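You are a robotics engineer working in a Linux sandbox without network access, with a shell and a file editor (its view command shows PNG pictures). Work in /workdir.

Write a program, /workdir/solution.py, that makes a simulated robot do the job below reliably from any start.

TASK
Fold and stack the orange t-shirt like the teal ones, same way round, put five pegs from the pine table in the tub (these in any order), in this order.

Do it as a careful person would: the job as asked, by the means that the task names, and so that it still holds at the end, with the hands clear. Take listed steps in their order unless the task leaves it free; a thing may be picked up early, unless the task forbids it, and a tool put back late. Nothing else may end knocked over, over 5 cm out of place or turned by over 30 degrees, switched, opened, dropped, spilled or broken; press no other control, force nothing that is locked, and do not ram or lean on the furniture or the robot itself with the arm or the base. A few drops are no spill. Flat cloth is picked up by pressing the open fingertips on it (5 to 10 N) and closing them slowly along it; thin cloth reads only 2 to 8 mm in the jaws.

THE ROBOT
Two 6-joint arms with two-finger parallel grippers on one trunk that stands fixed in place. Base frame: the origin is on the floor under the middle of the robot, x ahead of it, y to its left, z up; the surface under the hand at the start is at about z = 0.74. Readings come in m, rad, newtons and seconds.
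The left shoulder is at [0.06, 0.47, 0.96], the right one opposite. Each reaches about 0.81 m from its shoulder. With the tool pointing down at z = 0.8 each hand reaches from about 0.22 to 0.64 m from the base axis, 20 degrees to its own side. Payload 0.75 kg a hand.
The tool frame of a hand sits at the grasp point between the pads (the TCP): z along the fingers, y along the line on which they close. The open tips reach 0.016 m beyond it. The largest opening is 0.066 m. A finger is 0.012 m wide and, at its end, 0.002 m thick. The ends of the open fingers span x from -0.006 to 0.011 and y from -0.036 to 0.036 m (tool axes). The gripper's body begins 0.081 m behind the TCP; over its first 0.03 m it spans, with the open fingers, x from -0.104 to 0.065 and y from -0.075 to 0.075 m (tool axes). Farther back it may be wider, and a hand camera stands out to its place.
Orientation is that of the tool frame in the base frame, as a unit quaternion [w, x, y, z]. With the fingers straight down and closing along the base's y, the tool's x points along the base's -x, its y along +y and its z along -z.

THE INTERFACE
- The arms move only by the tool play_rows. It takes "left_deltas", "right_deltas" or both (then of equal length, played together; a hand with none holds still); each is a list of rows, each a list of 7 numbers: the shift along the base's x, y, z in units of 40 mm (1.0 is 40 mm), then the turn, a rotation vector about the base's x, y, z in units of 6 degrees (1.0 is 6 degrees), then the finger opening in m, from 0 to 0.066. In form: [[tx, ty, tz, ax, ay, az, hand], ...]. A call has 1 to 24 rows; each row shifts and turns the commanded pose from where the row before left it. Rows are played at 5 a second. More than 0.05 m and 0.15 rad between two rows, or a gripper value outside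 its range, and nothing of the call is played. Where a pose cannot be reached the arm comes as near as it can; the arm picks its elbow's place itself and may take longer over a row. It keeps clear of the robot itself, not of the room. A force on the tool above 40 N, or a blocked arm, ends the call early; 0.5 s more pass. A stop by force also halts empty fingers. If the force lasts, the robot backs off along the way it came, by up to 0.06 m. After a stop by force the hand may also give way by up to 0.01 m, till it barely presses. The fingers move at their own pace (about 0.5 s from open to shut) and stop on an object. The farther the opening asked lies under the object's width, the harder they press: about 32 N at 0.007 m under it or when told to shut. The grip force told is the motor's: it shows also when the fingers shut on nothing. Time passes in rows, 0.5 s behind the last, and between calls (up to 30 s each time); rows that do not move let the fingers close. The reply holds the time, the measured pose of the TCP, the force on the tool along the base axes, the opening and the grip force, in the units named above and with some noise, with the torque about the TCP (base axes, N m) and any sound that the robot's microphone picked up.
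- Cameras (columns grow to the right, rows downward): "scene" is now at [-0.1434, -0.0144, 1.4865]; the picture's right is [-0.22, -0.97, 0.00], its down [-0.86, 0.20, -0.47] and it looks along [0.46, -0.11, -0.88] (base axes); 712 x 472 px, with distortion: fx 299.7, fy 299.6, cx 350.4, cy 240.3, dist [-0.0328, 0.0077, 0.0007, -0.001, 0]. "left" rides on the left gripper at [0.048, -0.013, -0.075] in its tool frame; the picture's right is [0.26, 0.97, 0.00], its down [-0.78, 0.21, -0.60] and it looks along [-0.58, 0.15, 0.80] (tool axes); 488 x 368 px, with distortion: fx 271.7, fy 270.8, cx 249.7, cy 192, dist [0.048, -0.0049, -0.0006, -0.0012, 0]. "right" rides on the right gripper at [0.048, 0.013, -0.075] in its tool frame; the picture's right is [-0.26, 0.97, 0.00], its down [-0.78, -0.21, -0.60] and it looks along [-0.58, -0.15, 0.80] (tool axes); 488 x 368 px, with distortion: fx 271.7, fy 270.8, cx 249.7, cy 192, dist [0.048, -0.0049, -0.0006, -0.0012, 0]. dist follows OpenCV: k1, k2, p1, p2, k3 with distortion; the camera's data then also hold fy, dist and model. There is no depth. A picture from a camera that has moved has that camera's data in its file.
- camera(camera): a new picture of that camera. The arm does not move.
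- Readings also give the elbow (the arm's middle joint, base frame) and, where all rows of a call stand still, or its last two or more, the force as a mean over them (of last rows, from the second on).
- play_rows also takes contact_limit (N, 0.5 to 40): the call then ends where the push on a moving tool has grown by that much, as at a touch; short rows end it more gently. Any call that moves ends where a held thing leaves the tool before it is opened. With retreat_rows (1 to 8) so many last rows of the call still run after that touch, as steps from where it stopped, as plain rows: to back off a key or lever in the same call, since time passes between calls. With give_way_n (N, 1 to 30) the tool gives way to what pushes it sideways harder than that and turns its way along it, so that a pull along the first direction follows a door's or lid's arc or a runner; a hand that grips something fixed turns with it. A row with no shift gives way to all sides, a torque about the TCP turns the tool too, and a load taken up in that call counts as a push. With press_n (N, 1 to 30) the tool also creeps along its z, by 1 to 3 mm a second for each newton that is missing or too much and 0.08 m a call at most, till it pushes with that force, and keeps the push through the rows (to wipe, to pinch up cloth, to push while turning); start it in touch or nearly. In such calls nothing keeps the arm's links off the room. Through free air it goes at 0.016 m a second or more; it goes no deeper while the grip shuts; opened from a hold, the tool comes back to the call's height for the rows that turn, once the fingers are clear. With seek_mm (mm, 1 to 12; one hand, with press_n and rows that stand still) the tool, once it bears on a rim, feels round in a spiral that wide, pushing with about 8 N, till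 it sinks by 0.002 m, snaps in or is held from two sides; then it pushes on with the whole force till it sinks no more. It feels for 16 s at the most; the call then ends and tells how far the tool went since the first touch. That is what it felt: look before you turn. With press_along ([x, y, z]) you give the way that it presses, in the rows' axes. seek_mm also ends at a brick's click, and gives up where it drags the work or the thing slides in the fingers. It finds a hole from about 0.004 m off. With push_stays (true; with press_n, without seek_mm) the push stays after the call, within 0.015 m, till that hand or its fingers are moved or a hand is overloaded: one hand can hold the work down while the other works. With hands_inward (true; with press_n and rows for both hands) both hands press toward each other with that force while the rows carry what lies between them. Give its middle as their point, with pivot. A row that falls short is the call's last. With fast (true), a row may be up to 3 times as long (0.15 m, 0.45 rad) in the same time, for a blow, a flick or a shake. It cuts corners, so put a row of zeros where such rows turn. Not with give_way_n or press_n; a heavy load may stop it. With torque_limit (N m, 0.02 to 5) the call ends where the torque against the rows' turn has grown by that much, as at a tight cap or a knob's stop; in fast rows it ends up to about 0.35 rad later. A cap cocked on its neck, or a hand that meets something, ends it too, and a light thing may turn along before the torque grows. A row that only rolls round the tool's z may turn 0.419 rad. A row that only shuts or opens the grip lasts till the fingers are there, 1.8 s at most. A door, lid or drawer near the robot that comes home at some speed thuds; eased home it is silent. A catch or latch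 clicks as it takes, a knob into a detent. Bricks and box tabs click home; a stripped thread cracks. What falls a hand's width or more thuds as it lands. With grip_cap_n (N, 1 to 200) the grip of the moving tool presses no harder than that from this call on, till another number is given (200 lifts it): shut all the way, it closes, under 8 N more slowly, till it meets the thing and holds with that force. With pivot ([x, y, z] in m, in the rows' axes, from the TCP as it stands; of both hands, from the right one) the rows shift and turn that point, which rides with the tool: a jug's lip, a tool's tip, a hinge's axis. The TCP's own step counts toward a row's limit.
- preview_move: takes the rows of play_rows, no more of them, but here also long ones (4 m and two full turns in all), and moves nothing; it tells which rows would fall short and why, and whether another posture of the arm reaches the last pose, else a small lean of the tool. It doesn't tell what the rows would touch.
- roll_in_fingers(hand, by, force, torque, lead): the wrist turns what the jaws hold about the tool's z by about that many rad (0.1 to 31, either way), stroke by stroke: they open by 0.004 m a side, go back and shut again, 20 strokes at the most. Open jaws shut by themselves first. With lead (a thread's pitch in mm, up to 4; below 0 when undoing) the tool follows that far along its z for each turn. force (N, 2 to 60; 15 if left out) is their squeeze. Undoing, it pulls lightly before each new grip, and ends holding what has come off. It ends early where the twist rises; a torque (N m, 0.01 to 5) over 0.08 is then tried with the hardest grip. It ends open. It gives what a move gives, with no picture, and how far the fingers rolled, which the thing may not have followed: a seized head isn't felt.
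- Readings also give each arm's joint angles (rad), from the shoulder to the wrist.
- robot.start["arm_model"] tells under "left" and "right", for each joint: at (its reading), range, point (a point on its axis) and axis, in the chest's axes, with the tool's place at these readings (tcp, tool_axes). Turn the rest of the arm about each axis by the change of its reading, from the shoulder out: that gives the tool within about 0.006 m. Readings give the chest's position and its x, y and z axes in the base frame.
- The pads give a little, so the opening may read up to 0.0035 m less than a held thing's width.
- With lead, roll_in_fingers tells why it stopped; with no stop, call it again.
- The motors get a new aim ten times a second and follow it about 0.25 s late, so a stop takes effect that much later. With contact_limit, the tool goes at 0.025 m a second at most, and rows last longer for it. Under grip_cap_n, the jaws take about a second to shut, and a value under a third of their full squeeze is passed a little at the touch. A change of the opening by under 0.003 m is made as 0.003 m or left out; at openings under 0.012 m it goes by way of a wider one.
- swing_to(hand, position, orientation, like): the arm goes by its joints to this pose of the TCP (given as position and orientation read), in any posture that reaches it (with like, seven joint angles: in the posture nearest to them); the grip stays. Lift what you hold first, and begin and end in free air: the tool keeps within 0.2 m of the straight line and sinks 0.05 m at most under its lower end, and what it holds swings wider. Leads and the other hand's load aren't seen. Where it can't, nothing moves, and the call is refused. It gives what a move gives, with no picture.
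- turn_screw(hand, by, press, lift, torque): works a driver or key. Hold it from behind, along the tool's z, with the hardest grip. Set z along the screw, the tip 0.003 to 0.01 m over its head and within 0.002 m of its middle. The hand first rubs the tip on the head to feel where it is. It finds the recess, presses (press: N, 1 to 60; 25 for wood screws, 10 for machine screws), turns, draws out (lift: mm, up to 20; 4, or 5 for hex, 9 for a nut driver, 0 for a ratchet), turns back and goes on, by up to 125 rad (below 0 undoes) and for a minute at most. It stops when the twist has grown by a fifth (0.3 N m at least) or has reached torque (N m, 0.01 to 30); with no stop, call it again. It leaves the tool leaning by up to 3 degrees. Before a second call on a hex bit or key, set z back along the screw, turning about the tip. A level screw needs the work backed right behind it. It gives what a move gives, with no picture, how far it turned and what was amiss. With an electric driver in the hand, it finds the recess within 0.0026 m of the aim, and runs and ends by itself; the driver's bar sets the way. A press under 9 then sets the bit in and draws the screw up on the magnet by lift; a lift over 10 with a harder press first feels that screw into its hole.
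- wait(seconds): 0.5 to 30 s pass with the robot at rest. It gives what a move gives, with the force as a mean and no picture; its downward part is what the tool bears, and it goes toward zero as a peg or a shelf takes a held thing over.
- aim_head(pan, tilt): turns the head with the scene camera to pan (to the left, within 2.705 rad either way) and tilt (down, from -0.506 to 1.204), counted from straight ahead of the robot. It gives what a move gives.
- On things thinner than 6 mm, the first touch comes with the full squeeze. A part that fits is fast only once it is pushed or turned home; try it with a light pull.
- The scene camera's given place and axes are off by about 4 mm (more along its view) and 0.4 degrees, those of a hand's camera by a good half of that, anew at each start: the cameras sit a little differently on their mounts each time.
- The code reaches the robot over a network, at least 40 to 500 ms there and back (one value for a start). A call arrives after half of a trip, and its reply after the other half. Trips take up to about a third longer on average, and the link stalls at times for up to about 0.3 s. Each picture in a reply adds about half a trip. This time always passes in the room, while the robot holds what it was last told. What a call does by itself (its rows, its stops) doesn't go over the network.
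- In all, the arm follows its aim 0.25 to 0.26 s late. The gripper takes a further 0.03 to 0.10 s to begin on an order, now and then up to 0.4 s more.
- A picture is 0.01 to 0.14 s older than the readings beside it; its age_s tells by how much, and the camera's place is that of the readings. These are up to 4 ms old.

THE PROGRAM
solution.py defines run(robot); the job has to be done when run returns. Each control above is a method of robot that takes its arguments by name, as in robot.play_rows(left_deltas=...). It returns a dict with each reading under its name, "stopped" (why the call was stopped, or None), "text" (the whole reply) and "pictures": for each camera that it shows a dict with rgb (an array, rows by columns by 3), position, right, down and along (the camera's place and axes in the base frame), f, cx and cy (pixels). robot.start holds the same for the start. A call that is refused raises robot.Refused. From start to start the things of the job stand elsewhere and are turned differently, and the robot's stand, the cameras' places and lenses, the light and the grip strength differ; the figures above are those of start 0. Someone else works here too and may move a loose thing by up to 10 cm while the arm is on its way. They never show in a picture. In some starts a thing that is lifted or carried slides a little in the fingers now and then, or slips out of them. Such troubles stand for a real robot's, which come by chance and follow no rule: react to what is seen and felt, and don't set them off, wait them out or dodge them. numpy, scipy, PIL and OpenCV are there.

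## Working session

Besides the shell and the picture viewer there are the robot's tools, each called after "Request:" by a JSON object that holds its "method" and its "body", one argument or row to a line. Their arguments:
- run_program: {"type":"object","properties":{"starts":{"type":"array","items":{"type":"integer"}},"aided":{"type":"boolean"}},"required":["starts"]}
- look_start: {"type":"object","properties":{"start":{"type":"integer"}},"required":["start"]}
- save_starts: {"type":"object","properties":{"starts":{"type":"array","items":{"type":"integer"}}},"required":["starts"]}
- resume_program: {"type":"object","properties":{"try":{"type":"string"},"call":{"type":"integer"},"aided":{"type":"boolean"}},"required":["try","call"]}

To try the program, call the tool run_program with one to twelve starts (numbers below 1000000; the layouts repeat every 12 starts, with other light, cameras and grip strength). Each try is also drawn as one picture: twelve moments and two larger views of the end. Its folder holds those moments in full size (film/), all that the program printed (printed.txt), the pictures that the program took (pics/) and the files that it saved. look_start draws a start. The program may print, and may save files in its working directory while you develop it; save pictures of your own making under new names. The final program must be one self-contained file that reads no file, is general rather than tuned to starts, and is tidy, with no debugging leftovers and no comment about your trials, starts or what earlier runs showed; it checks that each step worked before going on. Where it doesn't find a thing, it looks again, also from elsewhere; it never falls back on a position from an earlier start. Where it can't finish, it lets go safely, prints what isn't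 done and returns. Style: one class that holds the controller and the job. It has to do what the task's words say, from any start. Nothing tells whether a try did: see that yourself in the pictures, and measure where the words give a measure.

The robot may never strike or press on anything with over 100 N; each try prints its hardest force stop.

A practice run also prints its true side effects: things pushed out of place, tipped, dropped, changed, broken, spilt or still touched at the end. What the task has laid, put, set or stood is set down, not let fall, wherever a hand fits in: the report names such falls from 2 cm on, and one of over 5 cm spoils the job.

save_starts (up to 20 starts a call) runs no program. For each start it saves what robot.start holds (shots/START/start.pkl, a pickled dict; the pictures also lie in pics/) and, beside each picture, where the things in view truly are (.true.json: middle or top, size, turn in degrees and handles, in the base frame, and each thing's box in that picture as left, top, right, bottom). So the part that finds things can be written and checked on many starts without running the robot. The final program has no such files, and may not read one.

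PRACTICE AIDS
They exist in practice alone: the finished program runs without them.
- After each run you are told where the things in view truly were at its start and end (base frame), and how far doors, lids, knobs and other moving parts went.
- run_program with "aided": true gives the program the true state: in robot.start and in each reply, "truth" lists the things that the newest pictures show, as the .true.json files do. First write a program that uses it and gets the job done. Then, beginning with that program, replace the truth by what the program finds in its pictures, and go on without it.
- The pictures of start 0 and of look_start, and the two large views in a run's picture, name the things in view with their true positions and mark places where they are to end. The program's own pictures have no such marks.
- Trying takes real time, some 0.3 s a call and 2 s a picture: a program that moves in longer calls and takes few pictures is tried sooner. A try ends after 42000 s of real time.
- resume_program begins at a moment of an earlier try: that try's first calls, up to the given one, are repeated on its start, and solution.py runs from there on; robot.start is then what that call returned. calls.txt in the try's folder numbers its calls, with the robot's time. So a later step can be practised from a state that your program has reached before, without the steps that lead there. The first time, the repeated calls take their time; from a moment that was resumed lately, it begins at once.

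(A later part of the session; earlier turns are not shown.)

```bash
cd /workdir; grep -n "def " runs/011_start24/solution.py; sed -n '/def hem2/,/^import time/p' runs/011_start24/solution.py | head -220; grep -n -A25 "^BASE" runs/011_start24/solution.py | cut -c1-260; head -1 runs/011_start24/log.txt
```

```text
10:def say(*a):
12:def orient(yaw,lean=(0,0)):
14:def unit(a): return np.array([np.cos(a),np.sin(a)])
15:def ang(v): return float(np.arctan2(v[1],v[0]))
16:def perp(v): return np.array([-v[1],v[0]])
17:def xyz(p,h): return np.array([p[0],p[1],TABLE+h])
18:def project(p,P):
24:    def __init__(s,p):
29:    def chroma(s,xy,h):
33:    def edges(s,pts,nrm,h,back=0.03,out=0.03):
44:def outline(poly,step=0.012):
51:    def __init__(s,robot):
56:    def note(s):
59:    def pose(s,h):
61:    def tip(s,h):
63:    def ctip(s,h):
65:    def log(s,h,tag=''):
68:    def rows(s,h,way):
74:    def play(s,ways,tag='',**kw):
89:    def line(s,h,pts,step=0.04,turn=0.13,start=None):
98:    def go(s,h,*pts,step=0.04,tag='go',**kw):
100:    def look(s,*cams):
105:    def shirt(s,tag=''):
110:    def setframe(s,o,a):
112:    def frame(s):
115:    def fit(s,P,N,h=0.003):
124:    def side(s,sg,v=0.095,us=np.arange(0.04,0.42,0.02)):
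127:    def xy(s,u,v): return s.o+u*s.u+v*s.v
128:    def uv(s,p):
130:    def lean_for(s,hand,p,h,dirn=None,base=(0,0),reach=0.585):
137:    def pinch(s,h,p,R,w,h0=0.002,push=0.016,close=(0,),hover=0.09,pic=False):
147:    def arc(s,h,p1,yaw0,yaw1,lean0,lean1,height,end,n=11):
155:    def park(s):
157:    def variant(s,starts):
161:def fits(h,tip,R,m=0.0):
165:def radius(h,p): return np.linalg.norm(p[:2]-SH[h][:2])
166:def stiff(h,p): return 1400*(0.47/min(radius(h,p),0.6))**1.5
168:    def play(s,ways,tag='',**kw):
183:    def lean_for(s,hand,p,h,dirn=None,base=(0,0),reach=0.585):
190:    def fz(s,h): return s.r[h+'_contact_force'][2]
191:    def press(s,h,p,R,w,h0=0.002,force=8,hover=0.07,low=0.02):
199:    def pinch(s,h,p,R,w,h0=0.002,force=9,hover=0.07,low=0.02):
204:    def slide(s,h,p0,p1,yaw0,yaw1,w=0.066,force=6,h0=0.002,lean=(0,0),step=0.02,low=0.03,how='pos'):
214:    def roll(s,h,p1,yaw0,yaw1,lean0,lean1,height,end,n=14,rise=0.25,h0=0.012,shots=(),cams=('left',)):
227:    def move_frame(s,p0,p1,da):
229:    def refit(s,poly,h=0.006,closed=True):
231:    def park(s):
233:def release(s,h,fwd,ro,sweep,end):
239:def side(s,sg,V):
250:def sides(s,V):
258:def closeup(s,p):
261:def table_colour(p):
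267:    def __init__(s,p,ref):
269:    def edges(s,pts,nrm,h,back=0.03,out=0.03):
278:    def __init__(s,robot):
281:    def look(s,*cams):
286:    def peek(s,h,poly,height=0.003):
296:    def press(s,h,p,R,w,h0=0.002,force=8,hover=0.07,low=0.02,poly=None,ph=0.003):
308:    def pinch(s,h,p,R,w,h0=0.002,force=9,**kw):
315:    def clear(s,h,height=0.11):
319:def side(s,sg,V):
338:def sides(s,V):
346:def snap(s,p,hh=0.16):
348:def edge(s,pts,n,h=0.012):
353:    def moves(s,pts,step=0.04,tag='go',**kw):
361:    def pinch2(s,G,force=9,hover=0.08,low=0.035):
377:def side(s,sg,V):
389:def sides(s,V):
397:def snap(s,p,hh=0.2):
399:def place(s,V):
403:def hem2(s,V):
421:    def pts(h,L):
439:def measure(s):
443:def finish(s,C):
448:def flip(s,V):
475:def run(robot):
def hem2(s,V):
    G={}; w=V['hw']; end={}; top={}
    for h,sg in (('left',1),('right',-1)):
        ve=sg*(0.092+edge(s,[(u,sg*0.092) for u in (0.015,0.025,0.035)],sg*s.v,0.008)); h0=0.004
        if V['P']==1: uv=(w/2+V['hu'],ve-sg*0.022); d0=-sg*s.v; d1=d0
        elif V['P']==2: k=(V['hL']-w/2)*0.707; uv=(k+0.004,ve-sg*(k+0.004)); d0=(-s.u-sg*s.v)*0.707; d1=(s.u-sg*s.v)*0.707
        else: uv=(0.015,ve-sg*(V['hL']-w/2)); d0=-s.u; d1=-s.u
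        p=s.xy(*uv); base=d0*D(25)
        if V['P']==3:
            y0=y1=s.a; L0=s.lean_for(h,p,0.05,s.v,base=-sg*s.v*D(25)); h0+=w/2*np.sin(np.linalg.norm(L0))
        else:
            y0,y1=ang(d0),ang(d1); L0=base
            while not fits(h,xyz(p,0.08),orient(y0,L0),0.007) and np.linalg.norm(L0)<0.8: L0=L0+d0*0.02
        poly=np.array([[0,sg*0.02],[0,ve],[0.07,ve]])[::sg]
        G[h]=dict(p=p,R=orient(y0,L0),w=w,h0=h0,poly=poly,ph=0.007,y0=y0,y1=y1,L0=L0,sg=sg,v=uv[1],u=uv[0])
    s.moves({h:[(xyz(g['p'],0.2),g['R'],w)] for h,g in G.items()},tag='ready')
    s.pinch2(G)
    H=V['hH']; u0=(V['hx']-s.o[0])/s.u[0]; span=np.interp(H,[0.16,0.2,0.24,0.28],[0.36,0.33,0.295,0.26])
    def pts(h,L):
        g=G[h]; out=[]
        for u,z,f in L:
            p=s.xy(u,g['v'])+g['e']; y=g['y0']+((g['y1']-g['y0']+np.pi)%(2*np.pi)-np.pi)*f
            b=g['L0']*(1-f)-g['sg']*s.v*D(22)*f
            out.append((xyz(p,z),orient(y,s.lean_for(h,p,z,base=b)),0))
        return out
    ok=s.moves({h:pts(h,[(G[h]['u'],0.03,0),(0.0,0.12,0.1),(u0,H,0.3)]) for h in G},step=0.03,tag='lift')
    s.look('scene','right'); t=s.shirt('lifted')
    uc=s.uv(t['neck'])[0] if t else u0+span; say('   SPAN',uc-u0)
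    uf=uc-0.218; ue=uc-0.012-G['left']['u']
    s.moves({h:pts(h,[(uf,min(H,0.19),0.5),(uf+0.09,0.14,0.7),(ue-0.04,0.07,0.9),(ue,0.028,1)]) for h in G},step=0.03,tag='lay')
    s.look('scene')
    s.moves({h:[(None,None,0.025)] for h in G},tag='open')
    s.moves({h:[(s.ctip(h)-s.cmd[h][1].apply([0,0,0.04]),None,None),(s.ctip(h)-s.cmd[h][1].apply([0,0,0.1]),None,None)] for h in G},tag='away')
    s.moves({'left':[(xyz((0.42,0.10),0.16),orient(-np.pi/2,(0,-D(40))),0.066)],'right':[(xyz((0.26,-0.48),0.28),orient(0),0.066)]},tag='park')
    s.setframe(s.xy(uc-0.435,0),s.a); s.look('scene'); s.refit(PACK,0.012); s.shirt('half')
PACK=[[0.21,-0.095],[0.21,0.095],[0.432,0.095],[0.452,0.055],[0.435,0],[0.452,-0.055],[0.432,-0.095],[0.21,-0.095]]
def measure(s):
    uf=0.215-edge(s,[(0.215,v) for v in (-0.05,-0.03,-0.015,0,0.015,0.03,0.05)],-s.u,0.01)
    vl=0.095+edge(s,[(u,0.095) for u in (0.26,0.28,0.3,0.32,0.34)],s.v); vr=-0.095-edge(s,[(u,-0.095) for u in (0.26,0.28,0.3,0.32,0.34)],-s.v,0.025)
    say('   PACK',round(uf,3),round(vl,3),round(vr,3)); return uf,vl,vr
def finish(s,C):
    h='right'; c=s.ctip(h); s.play({h:[(c,s.cmd[h][1],0.035)]},'open')
    s.go(h,(c-s.cmd[h][1].apply([0,0,0.05]),None,None),(c+[0.02,-0.02,0.16],None,None),tag='away')
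    s.go(h,(xyz((0.42,-0.2),0.3),orient(0),0.066)); s.look('scene','left'); s.shirt('end')
    snap(s,C,0.22)
def flip(s,V):
    h='right'; t=s.known['pile']; C=np.array(t['centre'][:2]); A=D(t['yaw']+90); U=unit(A); W=perp(U)
    P=lambda u,v,z: xyz(C+u*U+v*W,z)
    uf,vl,vr=measure(s); um=(uf+0.44)/2; w=V['tw']; L=V['tL']; H=V['H']; ln=V['pl']
    if V['T']==1:
        y=s.a+np.pi/2; vm=(vl+vr)/2; a=s.xy(uf+L-w/2,vm)
        s.pinch2({h:dict(p=a,R=orient(y),w=w,h0=0.005,poly=[[uf,-0.05],[uf,0.05]],ph=0.012)},hover=0.1,low=0.045)
        q=s.xy(uf+0.12,vm); hl=V['hl']; y1=A-np.pi/2; far=V['far']
        for seg in [[(xyz(a,0.03),None,0),(xyz(s.xy(uf+0.03,vm),0.12),None,0),(xyz(q,0.22),orient(y,-s.u*hl),0),(xyz(q,0.29),None,0)],
          [((xyz(q,0.29)+P(far,0,0.29))/2,orient((y+y1)/2,-unit((y+y1)/2-np.pi/2)*hl),0),(P(far,0,0.29),orient(y1,U*hl),0)],
          [(P(far-0.02,0,0.25 if far<0.14 else 0.22),None,0),(P(0.04,0,0.18),None,0)],
          [(P(-0.05,0,0.12),orient(y1),0),(P(-0.105,0,0.07),orient(y1),0)]]:
            s.go(h,*seg,step=0.035,tag='carry'); s.look('left')
        return finish(s,C)
    a=s.xy(um,vl-L+w/2*np.cos(ln)); l0=s.lean_for(h,a,0.05,s.u,base=-s.v*ln)
    s.pinch2({h:dict(p=a,R=orient(s.a,l0),w=w,h0=(0.001 if ln else 0.006)+w/2*np.sin(ln),poly=[[uf+0.02,vl],[um+0.03,vl]],ph=0.018)},hover=0.1,low=0.045)
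    a=s.ctip(h)[:2]; end=P(0,-0.08,0.068); via=P(0,0.2,0)
    pts=[(1-f)**2*a+2*f*(1-f)*via[:2]+f*f*end[:2] for f in np.linspace(0,1,200)]; S=np.r_[0,np.cumsum(np.linalg.norm(np.diff(pts,axis=0),axis=1))]; T=S[-1]
    way=[(xyz(a,0.02),None,0)]; n=int(T/0.03); H2=max(H,0.125)
    for k in range(1,n+1):
        d=T*k/n; p=pts[min(199,np.searchsorted(S,d))]; f=min(1,d/0.3)
        z=np.interp(d,[0,0.03,0.06,0.1,min(T-0.22,0.3),T-0.13,T],[0.02,0.6*H,0.85*H,H,H2,H2,0.068])
        way.append((xyz(p,z),orient(s.a+(A-s.a)*f,s.lean_for(h,p,z,base=(f-1)*s.v*ln+W*V['el']*f)),0))
    for i,j in ((0,n//4),(n//4,n//2),(n//2,3*n//4),(3*n//4,n+1)):
        s.go(h,*way[i:j],step=0.047,tag='carry'); s.look('left')
    finish(s,C)

def run(robot):
    s=C4(robot); s.frame()
    k=s.variant([0,1,7,8,12,13,19,20,24,25,31,32])
    V={'w':0.034,'in':0.003,**dict(at=0.5,du=0.015,line=0.098,lean=D(35),hf=0.55,ro=0.012,sweep=0.055,end=0.016,ridge=0,su=0.22,
        P=1,hw=0.04,hu=0.002,hL=0.03,hH=0.22,hx=0.2,T=2,tw=0.05,tL=0.035,pl=0,H=0.1,el=D(35),hl=D(35),far=0.17)}
    V.update([{},dict(w=0.028),dict(w=0.042),dict(du=0.028),dict(at=0.38),dict(ridge=0.014,w=0.04,sweep=0.02,ro=0.025)][k%6])
    V.update([dict(P=1),dict(P=2,hw=0.045,hL=0.035),dict(P=3,hw=0.05,hL=0.03)][k//4]); V.update([{},dict(hH=0.25),dict(su=0.17),dict(hH=0.25,su=0.17)][k%4])
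    V.update([{},dict(pl=D(35),tw=0.066,tL=0.045),dict(T=1,tL=0.035),dict(H=0.14,el=D(50),tL=0.028)][k%4])
    say(V)
    sides(s,V); snap(s,s.xy(0.25,0)); place(s,V); hem2(s,V); snap(s,s.xy(0.32,0)); flip(s,V)

START={(0.351, -0.0427, 1.0256): 3, (0.323, -0.1458, 1.0637): 56, (0.2848, -0.054, 0.9461): 23, (0.2788, -0.0799, 1.0441): 8, (0.2891, -0.0219, 1.0541): 5, (0.2891, -0.024, 1.0571): 17, (0.2886, 0.0184, 0.9444): 21, (0.2905, 0.0043, 1.0489): 9, (0.32, -0.1519, 1.0179): 48, (0.3506, -0.0445, 0.987): 2, (0.335, -0.1146, 0.9781): 68, (0.3506, -0.0521, 1.0132): 11, (0.3302, -0.1277, 0.9856): 25, (0.3761, -0.1822, 0.9784): 13, (0.2844, -0.0572, 1.0435): 6, (0.3528, -0.0214, 0.9641): 14, (0.3398, -0.0986, 0.987): 19, (0.3245, -0.142, 1.0575): 60, (0.2742, -0.0944, 1.0533): 49, (0.3865, -0.1588, 0.9775): 24, (0.328, -0.1343, 1.0492): 55, (0.3385, -0.1038, 0.975): 36, (0.3251, -0.1413, 1.0): 67, (0.3319, -0.1236, 1.0416): 7, (0.3257, -0.1389, 1.0597): 0, (0.3392, -0.1007, 0.9843): 31, (0.3284, -0.1322, 0.9991): 44, (0.3539, -0.0142, 0.9728): 22, (0.3209, -0.1499, 1.0622): 20, (0.3522, -0.042, 1.0315): 10, (0.2876, -0.039, 1.0452): 18, (0.3433, -0.0837, 0.9943): 15, (0.329, -0.1304, 1.0001): 43, (0.3202, -0.1511, 1.0509): 32, (0.3268, -0.137, 1.0598): 37, (0.3734, -0.1883, 1.0156): 12, (0.2902, -0.0041, 1.0387): 16, (0.289, 0.003, 0.9452): 4, (0.3338, -0.1188, 1.0378): 61, (0.2703, -0.1057, 1.0615): 1}
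{'w': 0.042, 'in': 0.003, 'at': 0.5, 'du': 0.015, 'line': 0.098, 'lean': np.float64(0.6108652381980153), 'hf': 0.55, 'ro': 0.012, 'sweep': 0.055, 'end': 0.016, 'ridge': 0, 'su': 0.22, 'P': 3, 'hw': 0.05, 'hu': 0.002, 'hL': 0.03, 'hH': 0.22, 'hx': 0.2, 'T': 2, 'tw': 0.05, 'tL': 0.035, 'pl': 0, 'H': 0.1, 'el': np.float64(0.6108652381980153), 'hl': np.float64(0.6108652381980153), 'far': 0.17}
```

View /workdir/runs/011_start24/film.png

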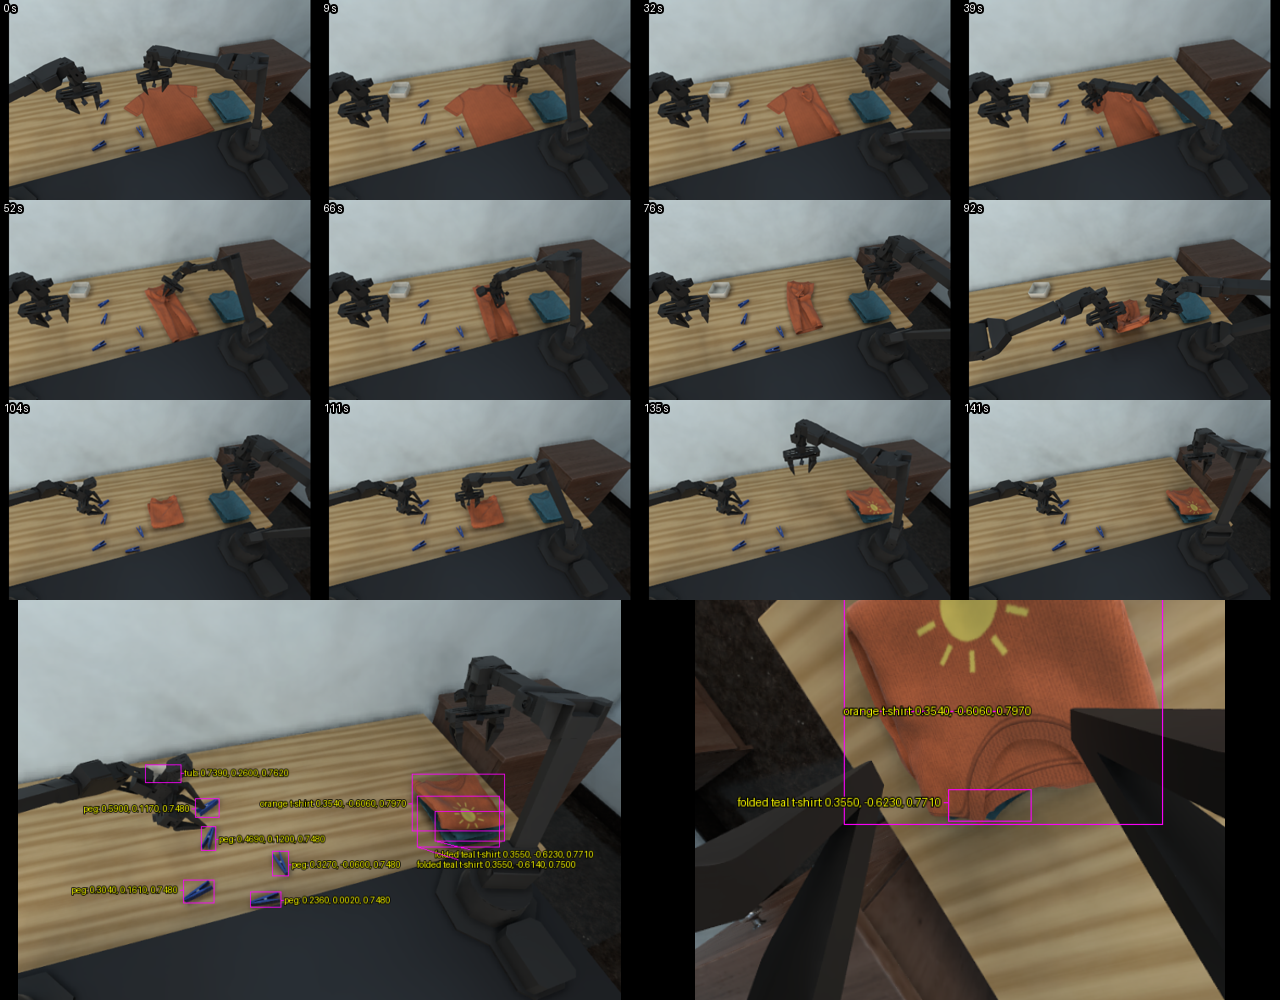

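```bash
cd /workdir; sed -n '353,402p' runs/011_start24/solution.py; grep -n "" runs/011_start24/log.txt | sed -n '38,120p' | cut -c1-210
```

```text
    def moves(s,pts,step=0.04,tag='go',**kw):
        n=len(next(iter(pts.values()))); ways={h:[] for h in pts}; at={h:(s.ctip(h),s.cmd[h][1],s.grip[h]) for h in pts}
        for i in range(n):
            seg={h:s.line(h,[pts[h][i]],step,start=at[h]) for h in pts}; m=max(map(len,seg.values()))
            for h in pts:
                (t0,R0,_),(t1,R1,o)=at[h],seg[h][-1]; rv=(R1*R0.inv()).as_rotvec()
                ways[h]+=[(t0+(t1-t0)*k/m,Rot.from_rotvec(rv*k/m)*R0,o) for k in range(1,m+1)]; at[h]=seg[h][-1]
        return s.play(ways,tag,**kw)
    def pinch2(s,G,force=9,hover=0.08,low=0.035):
        s.moves({h:[(xyz(g['p'],hover),g['R'],g['w']),(xyz(g['p'],low+g['h0']),g['R'],g['w'])] for h,g in G.items()},tag='above')
        for h,g in G.items():
            g['e']=s.peek(h,g['poly'],g['ph']) if g.get('poly') is not None else np.zeros(2); g['p']=g['p']+g['e']
        s.moves({h:[(xyz(g['p'],low+g['h0']+0.012),None,None),(xyz(g['p'],low+g['h0']-0.006),None,None)] for h,g in G.items()},tag='above')
        s.moves({h:[(xyz(g['p'],g['h0']-force/stiff(h,g['p']))+(s.ctip(h)-s.tip(h))*[0.8,0.8,1],None,None)] for h,g in G.items()},step=0.012,tag='down')
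        for _ in range(3):
            d={h:force+5-s.fz(h) for h in G}; d={h:0 if -8<x<3 else np.clip(x/stiff(h,G[h]['p']),-0.004,0.006) for h,x in d.items()}
            if not any(d.values()): break
            s.moves({h:[(s.ctip(h)-[0,0,d[h]],None,None)] for h in G},tag='more')
        ways={}
        for h,g in G.items():
            y=g['R'].apply([0,1,0]); y=y*-np.sign(y[2]); c=s.ctip(h)
            if abs(y[2])>0.15: ways[h]=[(c+y*g['w']/2*f,g['R'],g['w']*(1-f) if f<0.8 else 0) for f in (0.15,0.3,0.45,0.6,0.75,0.9,1,1,1,1)]
            else: ways[h]=[(c,g['R'],0)]
        s.play(ways,'close')
def side(s,sg,V):
    h='right'; w=V['w']; L=w+V['in']
    lo,hi=HALF[3]*[1,sg],HALF[4]*[1,sg]; e=lo+(hi-lo)*V['at']; n=np.array([0.5,-sg*0.866])
    poly=np.array([[0.2,0.1665],HALF[2],HALF[3],HALF[4]])*[1,sg]; poly=poly[::sg]
    if V['ridge']: a=m=e+n*V['ridge']; y0=-sg*D(60); y1=sg*D(60); off=0
    else: a=e+n*(L-w/2); m=e+n*L; y0=sg*D(30); y1=-y0; off=sg*0.008
    b=np.array([m[0]+V['du'],2*sg*V['line']-m[1]+off])
    l0=s.lean_for(h,s.xy(*a),0.05,unit(s.a+y0))
    s.pinch(h,s.xy(*a),orient(s.a+y0,l0),w,poly=poly)
    s.play({h:s.arc(h,s.xy(*b),s.a+y0,s.a+y1,l0,s.v*sg*V['lean'],V['hf']*abs(m[1]-sg*V['line']),V['end'])},'arc')
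    release(s,h,-sg*s.v,V['ro'],V['sweep'],V['end']+0.002)
    s.park(); s.look('scene')
def sides(s,V):
    s.play({'left':s.line('left',[(xyz((0.30,0.25),0.25),orient(0),0.066)]),'right':s.line('right',[(xyz((0.26,-0.48),0.28),orient(0),None)])},'obs')
    s.look('scene')
    P,N=outline(HALF); s.fit(np.r_[P,P*[1,-1]],np.r_[N,N*[1,-1]]); s.shirt('start')
    side(s,-1,V)
    s.fit(np.r_[P,P[-4:]*[1,-1]],np.r_[N,N[-4:]*[1,-1]]); s.shirt('right')
    side(s,1,V); s.refit(STRIP); s.shirt('left')
    say('   EDGE R',np.round(s.side(-1)[1],3)[::3].tolist(),'\n   EDGE L',np.round(s.side(1)[1],3)[::3].tolist())
def snap(s,p,hh=0.2):
    q=p+[0.03,0.0]; s.go('right',(xyz(q,hh),orient(-D(15),s.lean_for('right',q,hh,base=(-D(22),0))),0.066)); s.look('right')
def place(s,V):
    p=s.xy(V['su'],0); q=p+np.array([max(0,0.27-s.o[0]),max(0,-0.2-s.o[1])])
    s.slide('right',p,q,s.a+np.pi/2,s.a+np.pi/2,w=0.05,how='force',force=4,low=0.035); s.move_frame(p,q,0)
    s.park(); s.look('scene'); s.shirt('slid raw'); s.refit(STRIP); s.refit(STRIP); s.shirt('slid')
38:   SHIRT slid raw own [[0.032, -0.054, 0.006], [0.031, 0.054, 0.006], [0.355, -0.058, 0.047], [0.36, -0.068, 0.015]] neck [0.419, -0.066, 0.002] top 0.793 open 0.46 centre [0.239, -0.024, 0.009] corners [[0.
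39:   FIT [ 0.2823 -0.1889] -11.5 0.48 0.0046
40:   FIT [ 0.2823 -0.1889] -11.5 0.48 0.0046
41:   SHIRT slid own [[0.031, -0.061, 0.006], [0.012, 0.045, 0.006], [0.35, -0.012, 0.047], [0.356, -0.021, 0.015]] neck [0.414, -0.01, 0.002] top 0.793 open 0.46 centre [0.23, 0.002, 0.009] corners [[0.392, -0
42:ready    t=78.9 rt=1624 l tip=[0.3091, -0.1299, 0.9399] err=[0.0, 5.0, -0.0] rot=[0.1, 0.1, 0.8] F=[-14.3, 28.2, -5.5] o=0.05 g=0.0 q=[1.091, 0.97, 0.0, 0.417, 0.269, 1.412, 0.906] 
43:ready    t=78.9 rt=1624 r tip=[0.2804, -0.2743, 0.9482] err=[0.0, 1.0, 8.0] rot=[0.3, -1.1, -0.2] F=[1.5, -1.0, 7.1] o=0.05 g=0.1 q=[0.489, -0.363, 0.0, 2.34, 0.422, 0.901, 0.468] 
44:above    t=80.8 rt=1627 l tip=[0.3093, -0.134, 0.7951] err=[1.0, 0.0, 5.0] rot=[-0.5, -0.1, 0.6] F=[2.9, -6.4, 4.1] o=0.05 g=0.0 q=[1.093, 1.025, 0.0, 0.801, 0.323, 0.983, 0.764] 
45:above    t=80.8 rt=1627 r tip=[0.2813, -0.2685, 0.798] err=[1.0, 7.0, 8.0] rot=[0.7, -1.0, 0.0] F=[1.3, 0.5, 6.4] o=0.05 g=0.1 q=[0.503, 0.079, 0.0, 2.559, 1.066, 0.38, -0.283] 
46:   PEEK [-2.2 -2. ] 19 of 22 0.0037
47:   PEEK [15.5  2.2] 19 of 28 0.0034
48:above    t=83.7 rt=1633 l tip=[0.3084, -0.1348, 0.7883] err=[2.0, 1.0, 5.0] rot=[-0.3, -0.4, 0.7] F=[4.5, -7.0, 5.3] o=0.05 g=0.0 q=[1.096, 1.035, 0.0, 0.801, 0.319, 0.97, 0.766] 
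49:above    t=83.7 rt=1633 r tip=[0.2922, -0.2732, 0.7907] err=[-3.0, 3.0, 7.0] rot=[0.4, -0.5, 0.1] F=[-7.4, -3.2, 6.5] o=0.05 g=0.1 q=[0.463, 0.126, 0.0, 2.527, 1.061, 0.396, -0.319] 
50:down     t=85.5 rt=1653 l tip=[0.3066, -0.1356, 0.7527] err=[2.0, 1.0, 12.0] rot=[-0.7, -0.4, 0.8] F=[-1.0, 5.2, 12.5] o=0.0504 g=0.7 q=[1.098, 1.089, 0.0, 0.817, 0.339, 0.897, 0.742] 
51:down     t=85.5 rt=1653 r tip=[0.2957, -0.275, 0.7524] err=[-3.0, 4.0, 8.0] rot=[0.6, -0.6, -0.2] F=[-11.0, -8.1, 21.5] o=0.0504 g=1.4 q=[0.449, 0.288, 0.0, 2.525, 1.47, 0.349, -0.761] 
52:close    t=88.4 rt=1769 l tip=[0.3062, -0.1253, 0.7447] err=[-3.0, -11.0, 15.0] rot=[-2.5, -0.2, 0.8] F=[5.5, -14.7, 6.0] o=0.0035 g=29.8 q=[1.086, 1.042, 0.0, 0.953, 0.4, 0.796, 0.661] 
53:close    t=88.4 rt=1769 r tip=[0.2986, -0.2906, 0.7448] err=[5.0, 11.0, 11.0] rot=[1.2, -1.7, 0.2] F=[3.3, 7.2, 7.4] o=0.0032 g=24.3 q=[0.382, 0.318, 0.0, 2.55, 1.599, 0.368, -0.976] 
54:lift     t=91.6 rt=1891 l tip=[0.2115, -0.1173, 0.9382] err=[2.0, -1.0, -22.0] rot=[1.2, 0.6, 0.6] F=[9.6, -29.1, 1.3] o=0.0032 g=29.8 q=[1.246, 0.674, 0.0, 0.967, 0.223, 1.162, 1.004] 
55:lift     t=91.6 rt=1891 r tip=[0.198, -0.2542, 0.956] err=[-1.0, 2.0, -4.0] rot=[-0.4, 0.2, -0.6] F=[2.6, 2.1, -9.4] o=0.0024 g=23.6 q=[0.827, -0.555, 0.0, 2.44, 0.262, 0.915, 0.913] 
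56:   SHIRT lifted own [[-0.076, -0.064, 0.208], [-0.084, 0.042, 0.187], [0.159, -0.02, 0.047], [0.172, -0.025, 0.015]] neck [0.229, 0.001, 0.002] top 0.973 open 0.38 centre [0.059, -0.011, 0.061] corners [[0.2
57:   SPAN 0.31301788235858213
58:lay      t=97.0 rt=2108 l tip=[0.4701, -0.168, 0.7812] err=[-19.0, 5.0, 13.0] rot=[-0.5, 0.8, -0.3] F=[-10.4, 16.8, 13.0] o=0.0028 g=30.2 q=[0.92, 1.223, 0.0, 0.848, 1.895, 0.302, -1.0] 
59:lay      t=97.0 rt=2108 r tip=[0.472, -0.3092, 0.7714] err=[-7.0, 5.0, 3.0] rot=[0.7, -0.4, 0.0] F=[-11.9, -1.6, 5.2] o=0.0024 g=23.1 q=[0.199, 0.517, 0.0, 1.883, 0.606, 0.674, -0.07] 
60:   !! left hand out of reach, approached as far as the arm can: row 14 (row 14: joint 2 at its end (1 is at the shoulder); short by 0.024 m and 0.017 rad)
61:open     t=99.6 rt=2207 l tip=[0.4703, -0.1681, 0.7813] err=[0.0, -0.0, 0.0] rot=[0.0, -0.3, -0.1] F=[5.2, -6.6, -4.4] o=0.0248 g=0.0 q=[0.92, 1.223, 0.0, 0.848, 1.901, 0.302, -1.005] 
62:open     t=99.6 rt=2207 r tip=[0.4723, -0.3093, 0.7713] err=[0.0, -0.0, -0.0] rot=[0.0, 0.0, -0.1] F=[-0.5, -0.2, -1.0] o=0.0245 g=0.3 q=[0.199, 0.517, 0.0, 1.881, 0.606, 0.672, -0.068] 
63:away     t=101.1 rt=2258 l tip=[0.4366, -0.079, 0.7975] err=[-2.0, 2.0, -21.0] rot=[1.2, 1.2, 0.1] F=[11.4, -15.1, -11.2] o=0.0248 g=0.0 q=[0.862, 0.894, 0.0, 1.489, 2.374, 0.497, -1.548] 
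64:away     t=101.1 rt=2258 r tip=[0.465, -0.3462, 0.8448] err=[1.0, 1.0, -19.0] rot=[-0.4, 2.0, -0.3] F=[-0.9, 0.8, -9.1] o=0.0245 g=0.1 q=[0.11, 0.337, 0.0, 1.873, 0.485, 0.895, 0.021] 
65:park     t=104.3 rt=2271 l tip=[0.4219, 0.0965, 0.8913] err=[2.0, -4.0, -9.0] rot=[0.3, 2.8, -0.5] F=[13.7, -10.9, -5.5] o=0.0661 g=0.0 q=[0.567, 0.433, 0.0, 1.662, 0.827, 0.864, -1.496] 
66:park     t=104.3 rt=2271 r tip=[0.2697, -0.479, 1.0192] err=[10.0, 1.0, -1.0] rot=[0.6, 0.3, 0.1] F=[10.1, 0.3, 2.3] o=0.0655 g=0.1 q=[-0.052, -0.489, 0.0, 2.119, 0.01, 1.518, -0.056] 
67:   FIT [ 0.0997 -0.2007] -4.7 0.77 0.0032
68:   SHIRT half own [[0.422, -0.059, 0.024], [0.422, 0.042, 0.021], [0.354, -0.021, 0.029], [0.358, -0.019, 0.013]] neck [0.413, 0.002, 0.002] top 0.782 open 0.27 centre [0.314, -0.003, 0.013] corners [[0.429,
69:go       t=107.8 rt=2279 r tip=[0.4544, -0.2297, 0.9377] err=[6.0, -3.0, -2.0] rot=[-0.5, -0.5, 0.2] F=[-19.6, -9.3, -4.9] o=0.0655 g=0.0 q=[0.473, 0.668, 0.0, 0.97, 0.166, 1.841, 0.749] 
70:   PACK 0.21 0.095 -0.091
71:above    t=110.8 rt=2286 r tip=[0.4382, -0.1444, 0.7928] err=[7.0, -2.0, 2.0] rot=[-0.4, -0.2, 0.1] F=[3.9, 1.3, 4.2] o=0.0493 g=0.2 q=[0.714, 0.689, 0.0, 1.388, -0.007, 1.066, 0.798] 
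72:   PEEK [0.  1.8] 12 of 24 0.0017
73:above    t=112.9 rt=2290 r tip=[0.4379, -0.1436, 0.786] err=[7.0, -3.0, 1.0] rot=[-0.4, -0.2, 0.1] F=[2.2, 1.3, 4.7] o=0.0493 g=0.1 q=[0.716, 0.702, 0.0, 1.389, -0.007, 1.052, 0.799] 
74:down     t=114.7 rt=2317 r tip=[0.4363, -0.14, 0.747] err=[11.0, -1.0, 9.0] rot=[0.1, -0.9, -0.2] F=[1.7, -1.6, 15.1] o=0.05 g=1.4 q=[0.724, 0.77, 0.0, 1.407, -0.012, 0.953, 0.813] 
75:close    t=116.4 rt=2405 r tip=[0.4374, -0.1383, 0.747] err=[12.0, 0.0, 9.0] rot=[0.3, -1.4, -0.0] F=[5.0, 3.4, 14.4] o=0.0059 g=16.8 q=[0.726, 0.77, 0.0, 1.408, -0.016, 0.942, 0.817] 
76:carry    t=118.4 rt=2488 r tip=[0.4055, -0.2324, 0.8245] err=[1.0, -2.0, -13.0] rot=[-1.4, 1.2, 0.1] F=[13.2, 7.2, -3.9] o=0.0049 g=30.6 q=[0.524, 0.372, 0.0, 1.845, 0.204, 0.871, 0.45] 
77:carry    t=121.3 rt=2586 r tip=[0.3831, -0.3826, 0.8513] err=[6.0, 2.0, -7.0] rot=[-0.2, 0.9, -0.5] F=[12.8, 0.1, -7.4] o=0.0046 g=30.0 q=[-0.052, 0.164, 0.0, 2.164, 0.632, 0.96, -0.435] 
78:carry    t=123.8 rt=2662 r tip=[0.3669, -0.5079, 0.8668] err=[3.0, 3.0, 2.0] rot=[0.2, -0.1, -0.8] F=[-11.1, 6.5, 0.8] o=0.0046 g=30.1 q=[-0.489, 0.208, 0.0, 2.084, 0.578, 1.22, -0.785] 
79:carry    t=126.7 rt=2752 r tip=[0.3603, -0.6905, 0.8088] err=[4.0, 5.0, 1.0] rot=[0.5, -0.2, -0.7] F=[-9.1, 12.4, 2.4] o=0.0046 g=30.4 q=[-0.859, 0.614, 0.0, 1.627, 0.403, 1.403, -1.021] 
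80:open     t=129.3 rt=2830 r tip=[0.3604, -0.6919, 0.8076] err=[4.0, 4.0, -0.0] rot=[0.5, -0.2, -0.5] F=[-0.4, -0.9, -0.8] o=0.0347 g=0.1 q=[-0.86, 0.62, 0.0, 1.621, 0.401, 1.405, -1.021] 
81:away     t=131.5 rt=2873 r tip=[0.3817, -0.7152, 0.9494] err=[6.0, 1.0, -19.0] rot=[2.1, 1.4, -0.7] F=[0.5, 0.6, -7.8] o=0.0347 g=0.1 q=[-0.857, 0.534, 0.0, 1.26, 0.41, 1.852, -0.826] 
82:go       t=135.4 rt=2880 r tip=[0.4261, -0.2013, 1.0373] err=[6.0, -1.0, -3.0] rot=[0.1, -0.1, -0.1] F=[-14.6, -9.9, -8.4] o=0.0658 g=0.1 q=[0.634, 0.335, 0.0, 1.136, 0.0, 1.669, 0.634] 
83:   SHIRT end own [[0.398, -0.298, 0.043], [0.378, -0.42, 0.051], [0.329, -0.37, 0.046], [0.335, -0.35, 0.055]] neck [0.38, -0.386, 0.057] top 0.827 open 0.26 centre [0.286, -0.383, 0.057] corners [[0.362, -0
84:go       t=140.0 rt=2891 r tip=[0.3923, -0.6105, 0.9584] err=[6.0, 6.0, -2.0] rot=[0.1, -0.6, -0.1] F=[-15.8, 6.0, -4.7] o=0.0658 g=0.1 q=[-0.332, 0.291, 0.0, 1.518, -0.115, 1.689, -0.061] 
```

```bash
cd /workdir; cat snaps.py; cat mont.py; cat lib.py | head -60; ls runs/012_start2 runs/013_start3 runs/013_start3/pics | head -40; du -sh runs
```

```text
import sys,glob,os
from lib import *
# snaps.py out prefix starts sel(high right pics index) z du dv res cols
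out,pre,starts,sel,z,du,dv,res,cols=sys.argv[1:10]; z,du,dv,res=map(float,(z,du,dv,res)); cols=int(cols)
cam=os.environ.get('CAM','right'); ims=[]
for st in starts.split(','):
    fs=[f for f in sorted(glob.glob(f'runs/{pre}_start{st}/pics/*_{cam}.png')) if '/000_' not in f and json.load(open(f.replace('.png','.json')))['position'][2]>0.95]
    for i in sel.split(','):
        try: p=load(fs[int(i)])
        except IndexError: ims.append(np.zeros((int(du/res),int(dv/res),3),np.uint8)); continue
        o=ortho(p,z,0.1,0.9,-0.9,0.4,0.004).astype(float)+4; m=(np.log(o[...,0]/o[...,1])>0.42)&(o[...,0]>70)
        n,lab,stt,c=cv2.connectedComponentsWithStats(m.astype(np.uint8))
        if n>1:
            k=1+np.argmax(stt[1:,4]); cx,cy=0.9-(stt[k,1]+stt[k,3]/2)*0.004,0.4-(stt[k,0]+stt[k,2]/2)*0.004
        else: cx,cy=0.4,-0.3
        im=ortho(p,z,cx-du/2,cx+du/2,cy-dv/2,cy+dv/2,res)[:int(du/res),:int(dv/res)]
        g=im.astype(np.float32); g*=190/np.percentile(g[...,0],90); im=np.clip(g,0,255).astype(np.uint8)
        cv2.putText(im,st,(3,14),0,0.5,(0,0,255),2); ims.append(im)
H=max(i.shape[0] for i in ims); W=max(i.shape[1] for i in ims)
ims=[np.pad(i,((0,H+2-i.shape[0]),(0,W+2-i.shape[1]),(0,0))) for i in ims]
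while len(ims)%cols: ims.append(np.zeros_like(ims[0]))
save(out,np.vstack([np.hstack(ims[i:i+cols]) for i in range(0,len(ims),cols)]))
import sys,glob,os
from lib import *
# usage: mont.py out mode cols dirs... ; mode: o = ortho scene, l/r = hand cams, s = scene crop
out,mode,cols=sys.argv[1],sys.argv[2],int(sys.argv[3])
x0,x1,y0,y1=[float(x) for x in os.environ.get('BOX','0.15,0.75,-0.75,0.1').split(',')]
res=float(os.environ.get('RES','0.0018')); Z=float(os.environ.get('Z','0.745'))
ims=[]
for a in sys.argv[4:]:
    d,_,sel=a.partition(':')
    fs=sorted(f for m in mode for f in glob.glob(f"runs/{d}/pics/*_{ {'o':'scene','s':'scene','l':'left','r':'right'}[m]}.png") if '/000_' not in f)
    if sel: fs=eval(f'fs[{sel}]') if ':' in sel else [fs[int(i)] for i in sel.split(',')]
    for f in fs:
        p=load(f)
        if 'scene' in f and 'o' in mode: im=grid(ortho(p,Z,x0,x1,y0,y1,res),x0,x1,y0,y1,res)
        else: im=p['rgb'].copy()
        im=np.clip(255*(im/255.*float(os.environ.get('G','1')))**0.85,0,255).astype(np.uint8)
        cv2.putText(im,d+' '+os.path.basename(f)[:-4],(5,im.shape[0]-6),0,0.45,(0,255,0),1); ims.append(im)
H=max(i.shape[0] for i in ims); W=max(i.shape[1] for i in ims)
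ims=[np.pad(i,((0,H-i.shape[0]),(0,W-i.shape[1]),(0,0))) for i in ims]
while len(ims)%cols: ims.append(np.zeros_like(ims[0]))
save(out,np.vstack([np.hstack(ims[i:i+cols]) for i in range(0,len(ims),cols)]))
import numpy as np, cv2, pickle, json
def project(p, P):
    P=np.asarray(P,float); d=P-np.asarray(p['position'])
    x=d@np.asarray(p['right']); y=d@np.asarray(p['down']); z=d@np.asarray(p['along'])
    z=np.where(z>1e-3,z,np.nan)
    x=x/z;y=y/z
    k1,k2,p1,p2,k3=p['dist']; r=x*x+y*y
    s=1+k1*r+k2*r*r+k3*r**3
    u=x*s+2*p1*x*y+p2*(r+2*x*x); v=y*s+p1*(r+2*y*y)+2*p2*x*y
    return np.stack([p['f']*u+p['cx'],p['fy']*v+p['cy']],-1)
def ortho(p,z=0.742,x0=0.1,x1=0.9,y0=-0.8,y1=0.6,res=0.001):
    xs=np.arange(x1,x0,-res); ys=np.arange(y1,y0,-res)
    X,Y=np.meshgrid(xs,ys,indexing='ij')
    uv=np.nan_to_num(project(p,np.stack([X,Y,np.full_like(X,z)],-1)),nan=-10).astype(np.float32)
    return cv2.remap(p['rgb'],uv[...,0],uv[...,1],cv2.INTER_CUBIC)
def load(path):
    p=json.load(open(path.replace('.png','.json')))
    p['rgb']=cv2.imread(path)[...,::-1].copy()
    return p
def grid(im,x0=0.1,x1=0.9,y0=-0.8,y1=0.6,res=0.001,step=0.1):
    im=im.copy()
    for x in np.arange(np.ceil(x0/step)*step,x1,step):
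        r=int(round((x1-x)/res)); cv2.line(im,(0,r),(12,r),(255,255,0),1); cv2.putText(im,f'{x:.2f}',(14,r+4),0,0.4,(255,255,0),1)
        for y in np.arange(np.ceil(y0/step)*step,y1,step):
            c=int(round((y1-y)/res)); cv2.drawMarker(im,(c,r),(255,255,255),cv2.MARKER_CROSS,5,1)
    for y in np.arange(np.ceil(y0/step)*step,y1,step):
        c=int(round((y1-y)/res)); cv2.putText(im,f'{y:.2f}',(c-15,12),0,0.4,(255,255,0),1)
    return im
def save(n,im): cv2.imwrite(n,im[...,::-1])
def ortho_frame(p,o,u,z=0.742,u0=-0.05,u1=0.5,v0=-0.3,v1=0.3,res=0.001):
    u=np.asarray(u,float); v=np.array([-u[1],u[0]])
    U,V=np.meshgrid(np.arange(u1,u0,-res),np.arange(v1,v0,-res),indexing='ij')
    P=np.stack([o[0]+U*u[0]+V*v[0],o[1]+U*u[1]+V*v[1],np.full_like(U,z)],-1)
    uv=np.nan_to_num(project(p,P),nan=-10).astype(np.float32)
    return cv2.remap(p['rgb'],uv[...,0],uv[...,1],cv2.INTER_CUBIC)
def truth(i,name):
    for c in ('scene','right','left'):
        for t in json.load(open(f'shots/{i}/pics/000_{c}.true.json'))['things']:
            if t['name']==name: return t
runs/012_start2:
calls.txt
film.png
log.txt
printed.txt
solution.py

runs/013_start3:
calls.txt
film.png
log.txt
printed.txt
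solution.py
107M	runsls: cannot access 'runs/013_start3/pics': No such file or directory
```

```bash
cd /workdir; for s in 0 1 7 12 4 9 5; do echo "== $s $(head -1 runs/012_start$s/log.txt | cut -c1-100)"; grep -E "FIND.*scene orange|^slide" runs/012_start$s/log.txt | cut -c1-125 | grep -v "o=.*g=0 x" | awk '/^slide/{n++; if(n%3!=2) next} {print}' | head -8; done
```

```text
== 0 0 {'how': 0.26, 'path': 'brush', 'tanchor': 1}
   FIND #3 scene orange (0.204,-0.283)@6.1 mid (0.540,-0.247) [0.0, 0.0] 0.91 0.8
   FIND #13 scene orange (0.200,-0.286)@4.5 mid (0.536,-0.260) [-1.0, -19.0] 0.83 0.8
   FIND #22 scene orange (0.202,-0.277)@5.9 mid (0.538,-0.243) [-5.0, -11.0, -19.0] 0.7 0.84
slide     #27 t=47 r tip=[0.498,-0.186,0.007] lag=[0,6,-16] L=1 F=[-15,-12,10] o=65.5 g=0 
   FIND #30 scene orange (0.243,-0.254)@13.2 mid (0.572,-0.177) [-6.0, -9.0, -18.0] 0.67 0.9
   FIND #49 scene orange (0.040,-0.297)@6.5 mid (0.375,-0.259) [3.0, -3.0] 0.89 0.69
   FIND #71 scene orange (0.155,-0.154)@-69.0 mid (0.276,-0.469) [-16.0, 8.0] 0.67 0.4
== 1 1 {'anchor': 0, 'how': 'two', 'path': 'low', 'tanchor': 1}
   FIND #3 scene orange (0.219,-0.292)@6.2 mid (0.555,-0.256) [0.0, 0.0] 0.94 0.72
   FIND #13 scene orange (0.214,-0.292)@4.6 mid (0.551,-0.265) [-13.0, -16.0] 0.77 0.8
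   FIND #23 scene orange (0.218,-0.293)@8.6 mid (0.552,-0.243) [-3.0, -32.0, 0.0] 0.55 0.83
slide     #28 t=53 r tip=[0.596,-0.172,0.007] lag=[0,8,-12] L=8 F=[-25,-15,9] o=20.2 g=0 
slide     #32 t=60 r tip=[0.338,-0.21,0.004] lag=[0,7,-9] L=1 F=[-8,-10,10] o=19.8 g=0 
   FIND #35 scene orange (0.237,-0.238)@10.0 mid (0.570,-0.179) [-4.0, -32.0, -9.0] 0.53 0.92
   FIND #55 scene orange (0.036,-0.263)@2.6 mid (0.373,-0.248) [-3.0, -7.0] 0.75 0.66
   FIND #79 scene orange (0.054,-0.412)@-34.6 mid (0.332,-0.604) [20.0, 12.0] 0.74 0.19
== 7 7 {'end': (0.016, 0.034), 'how': 'two', 'hanchor': 0, 'path': 'brush', 'tanchor': 1}
   FIND #3 scene orange (0.215,-0.302)@8.9 mid (0.548,-0.250) [0.0, 0.0] 0.88 0.8
   FIND #12 scene orange (0.210,-0.305)@7.5 mid (0.544,-0.261) [-1.0, -21.0] 0.82 0.8
   FIND #22 scene orange (0.208,-0.300)@7.9 mid (0.542,-0.254) [-2.0, -17.0, -22.0] 0.67 0.91
slide     #27 t=46 r tip=[0.596,-0.17,0.009] lag=[1,5,-9] L=9 F=[-23,-14,9] o=20.0 g=1 
slide     #31 t=53 r tip=[0.338,-0.204,0.003] lag=[1,3,-8] L=0 F=[-7,-11,11] o=19.8 g=0 
   FIND #34 scene orange (0.236,-0.228)@9.2 mid (0.570,-0.174) [-3.0, -17.0, -18.0] 0.65 0.93
   FIND #53 scene orange (0.049,-0.323)@17.1 mid (0.371,-0.224) [-7.0, 3.0] 0.86 0.9
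   FIND #75 scene orange (0.012,-0.567)@-6.1 mid (0.347,-0.603) [24.0, -3.0] 0.81 0.44
== 12 12 {'lean': np.float64(0.8377580409572782), 'end': (0.018, 0.026), 'how': 0.29, 'hanchor': 0, 'path'
   FIND #3 scene orange (0.203,-0.279)@5.6 mid (0.539,-0.246) [0.0, 0.0] 0.9 0.78
   FIND #13 scene orange (0.199,-0.285)@4.6 mid (0.535,-0.258) [2.0, -26.0] 0.82 0.78
   FIND #22 scene orange (0.199,-0.277)@5.7 mid (0.535,-0.243) [1.0, -21.0, -24.0] 0.71 0.81
slide     #27 t=59 r tip=[0.529,-0.183,0.007] lag=[0,5,-14] L=1 F=[-18,-13,9] o=65.7 g=0 
   FIND #30 scene orange (0.247,-0.269)@15.6 mid (0.573,-0.178) [1.0, -21.0, -19.0] 0.68 0.91
   FIND #49 scene orange (0.022,-0.373)@14.1 mid (0.349,-0.291) [-3.0, 0.0] 0.92 0.69
   FIND #72 scene orange (0.054,-0.302)@-35.0 mid (0.331,-0.496) [9.0, 12.0] 0.44 0.16
== 4 4 {'path': 'low', 'tanchor': 0, 'scoop': np.float64(0.05235987755982989)}
   FIND #3 scene orange (0.214,-0.093)@5.7 mid (0.550,-0.060) [0.0, 0.0] 0.94 0.73
   FIND #12 scene orange (0.217,-0.100)@6.9 mid (0.552,-0.059) [5.0, -19.0] 0.88 0.78
slide     #15 t=30 r tip=[0.461,-0.154,0.005] lag=[1,-11,-19] L=1 F=[13,14,9] o=65.9 g=0 
   FIND #18 scene orange (0.210,-0.167)@6.7 mid (0.545,-0.128) [16.0, -29.0] 0.9 0.8
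   FIND #28 scene orange (0.212,-0.157)@5.8 mid (0.547,-0.122) [-3.0, 1.0, -17.0] 0.84 0.83
   FIND #44 scene orange (0.212,-0.156)@5.7 mid (0.548,-0.122) [-3.0, 0.0, -20.0] 0.83 0.81
   FIND #62 scene orange (0.034,-0.146)@-2.7 mid (0.371,-0.162) [17.0, -7.0] 0.84 0.76
   FIND #85 scene orange (0.061,-0.444)@24.7 mid (0.368,-0.303) [-11.0, -8.0] 0.51 0.4
== 9 9 {'hanchor': 0, 'path': 'land', 'tanchor': 1}
   FIND #3 scene orange (0.197,-0.089)@5.6 mid (0.533,-0.056) [0.0, 0.0] 0.88 0.78
   FIND #14 scene orange (0.206,-0.101)@9.0 mid (0.540,-0.049) [-3.0, -23.0] 0.8 0.75
slide     #17 t=30 r tip=[0.447,-0.141,0.003] lag=[3,-7,-13] L=1 F=[13,16,8] o=65.8 g=0 
   FIND #20 scene orange (0.198,-0.148)@7.2 mid (0.533,-0.106) [10.0, -32.0] 0.84 0.78
   FIND #30 scene orange (0.194,-0.135)@6.9 mid (0.529,-0.095) [-4.0, -2.0, -33.0] 0.77 0.81
slide     #35 t=62 r tip=[0.491,-0.104,0.002] lag=[7,0,-8] L=2 F=[-22,-14,10] o=65.2 g=0 
   FIND #38 scene orange (0.229,-0.138)@7.9 mid (0.563,-0.091) [-3.0, -2.0, -31.0] 0.73 0.87
   FIND #55 scene orange (0.018,-0.172)@4.2 mid (0.354,-0.147) [7.0, -5.0] 0.89 0.81
== 5 5 {'anchor': 0, 'path': 'land', 'tanchor': 0, 'scoop': np.float64(0.05235987755982989)}
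   FIND #3 scene orange (0.203,-0.184)@3.5 mid (0.540,-0.164) [0.0, 0.0] 0.89 0.77
   FIND #13 scene orange (0.201,-0.188)@2.3 mid (0.538,-0.175) [17.0, -38.0] 0.87 0.7
   FIND #23 scene orange (0.199,-0.178)@2.0 mid (0.536,-0.166) [10.0, -18.0, -29.0] 0.89 0.71
slide     #28 t=45 r tip=[0.494,-0.168,0.004] lag=[6,-1,-16] L=2 F=[-18,-10,9] o=65.4 g=0 
   FIND #31 scene orange (0.233,-0.179)@2.8 mid (0.570,-0.162) [10.0, -18.0, -13.0] 0.9 0.85
   FIND #49 scene orange (0.050,-0.152)@-11.4 mid (0.381,-0.219) [10.0, 0.0] 0.94 0.66
   FIND #72 scene orange (0.207,-0.629)@53.9 mid (0.406,-0.356) [-17.0, -13.0] 0.18 0.31
```

```bash
cd /workdir; for s in 0 1 2 3 4 5 7 9 10 12; do echo "== $s"; grep -E -A7 "NOTE.*collar" runs/012_start$s/log.txt | grep -E "NOTE|SHIRT|PEEK" | sed -e 's/own.*neck/neck/' | cut -c1-170; done
```

```text
== 0
== 1
== 2
== 3
== 4
== 5
== 7
== 9
== 10
== 12
```

```bash
cd /workdir; for s in 0 1 2 3 4 5 7 9 10 12; do echo "== $s"; grep -E -B1 -A6 "collar" runs/012_start$s/log.txt | grep -vE "^fold|^let|!!" | sed -e 's/own.*neck/neck/' | cut -c1-150; done; du -sh runs/* | sort -h | tail -3; ls pics | head
```

```text
== 0
   SHIRT collar neck (0.430,-0.047,0.002) top 0.116 mid (0.286,-0.051,0.021) (0.039,-0.301)@13.2 (0.039,-0.301)@13.2 0.0
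   PEEK #43 left orange None
   PEEK #44 right orange None
== 1
   SHIRT collar neck (0.417,-0.051,0.002) top 0.119 mid (0.285,-0.034,0.022) (0.037,-0.273)@10.0 (0.037,-0.273)@10.0 0.0
   PEEK #49 left orange None
   PEEK #50 right orange None
== 2
   SHIRT collar neck (0.432,-0.028,0.002) top 0.125 mid (0.287,-0.019,0.023) (0.036,-0.198)@5.5 (0.021,-0.185)@0.4 0.34615384615384615
   PEEK #41 left orange (7.2,-7.9)
   PEEK #42 right orange (-17.1,-15.8)
== 3
   SHIRT collar neck (0.440,-0.022,0.002) top 0.121 mid (0.294,-0.025,0.023) (0.035,-0.205)@4.1 (0.035,-0.205)@4.1 0.0
   PEEK #43 left orange None
   PEEK #44 right orange None
== 4
   SHIRT collar neck (0.424,-0.026,0.002) top 0.139 mid (0.289,-0.030,0.025) (0.036,-0.173)@5.7 (0.036,-0.173)@5.7 0.0
   PEEK #56 left orange None
   PEEK #57 right orange (-5.3,-21.5)
== 5
   SHIRT collar neck (0.436,-0.053,0.002) top 0.119 mid (0.292,-0.042,0.021) (0.035,-0.189)@2.8 (0.035,-0.189)@2.8 0.0
   PEEK #43 left orange None
   PEEK #44 right orange (-5.3,0.0)
== 7
   SHIRT collar neck (0.445,-0.037,0.002) top 0.114 mid (0.294,-0.026,0.020) (0.037,-0.260)@9.2 (0.034,-0.252)@3.7 0.34615384615384615
   PEEK #47 left orange (0.1,-1.4)
   PEEK #48 right orange (5.4,-5.6)
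== 9
   SHIRT collar neck (0.427,-0.030,0.002) top 0.119 mid (0.287,-0.028,0.024) (0.036,-0.165)@7.9 (0.017,-0.174)@5.5 0.38461538461538464
   PEEK #49 left orange None
   PEEK #50 right orange (-1.5,-24.5)
== 10
   SHIRT collar neck (0.440,-0.018,0.002) top 0.117 mid (0.296,-0.018,0.021) (0.036,-0.239)@7.7 (0.035,-0.249)@7.0 0.38461538461538464
   PEEK #42 left orange (2.7,-19.8)
   PEEK #43 right orange (-11.0,-8.9)
== 12
   SHIRT collar neck (0.421,-0.061,0.002) top 0.265 mid (0.259,-0.046,0.063) (0.041,-0.327)@15.6 (0.041,-0.327)@15.6 0.0
   PEEK #44 left orange None
   PEEK #45 right orange None
1.3M	runs/013_start3
1.3M	runs/013_start6
1.3M	runs/013_start8
a.png
b.png
c.png
e1.png
e2.png
e3.png
m.png
m2.png
m3.png
```

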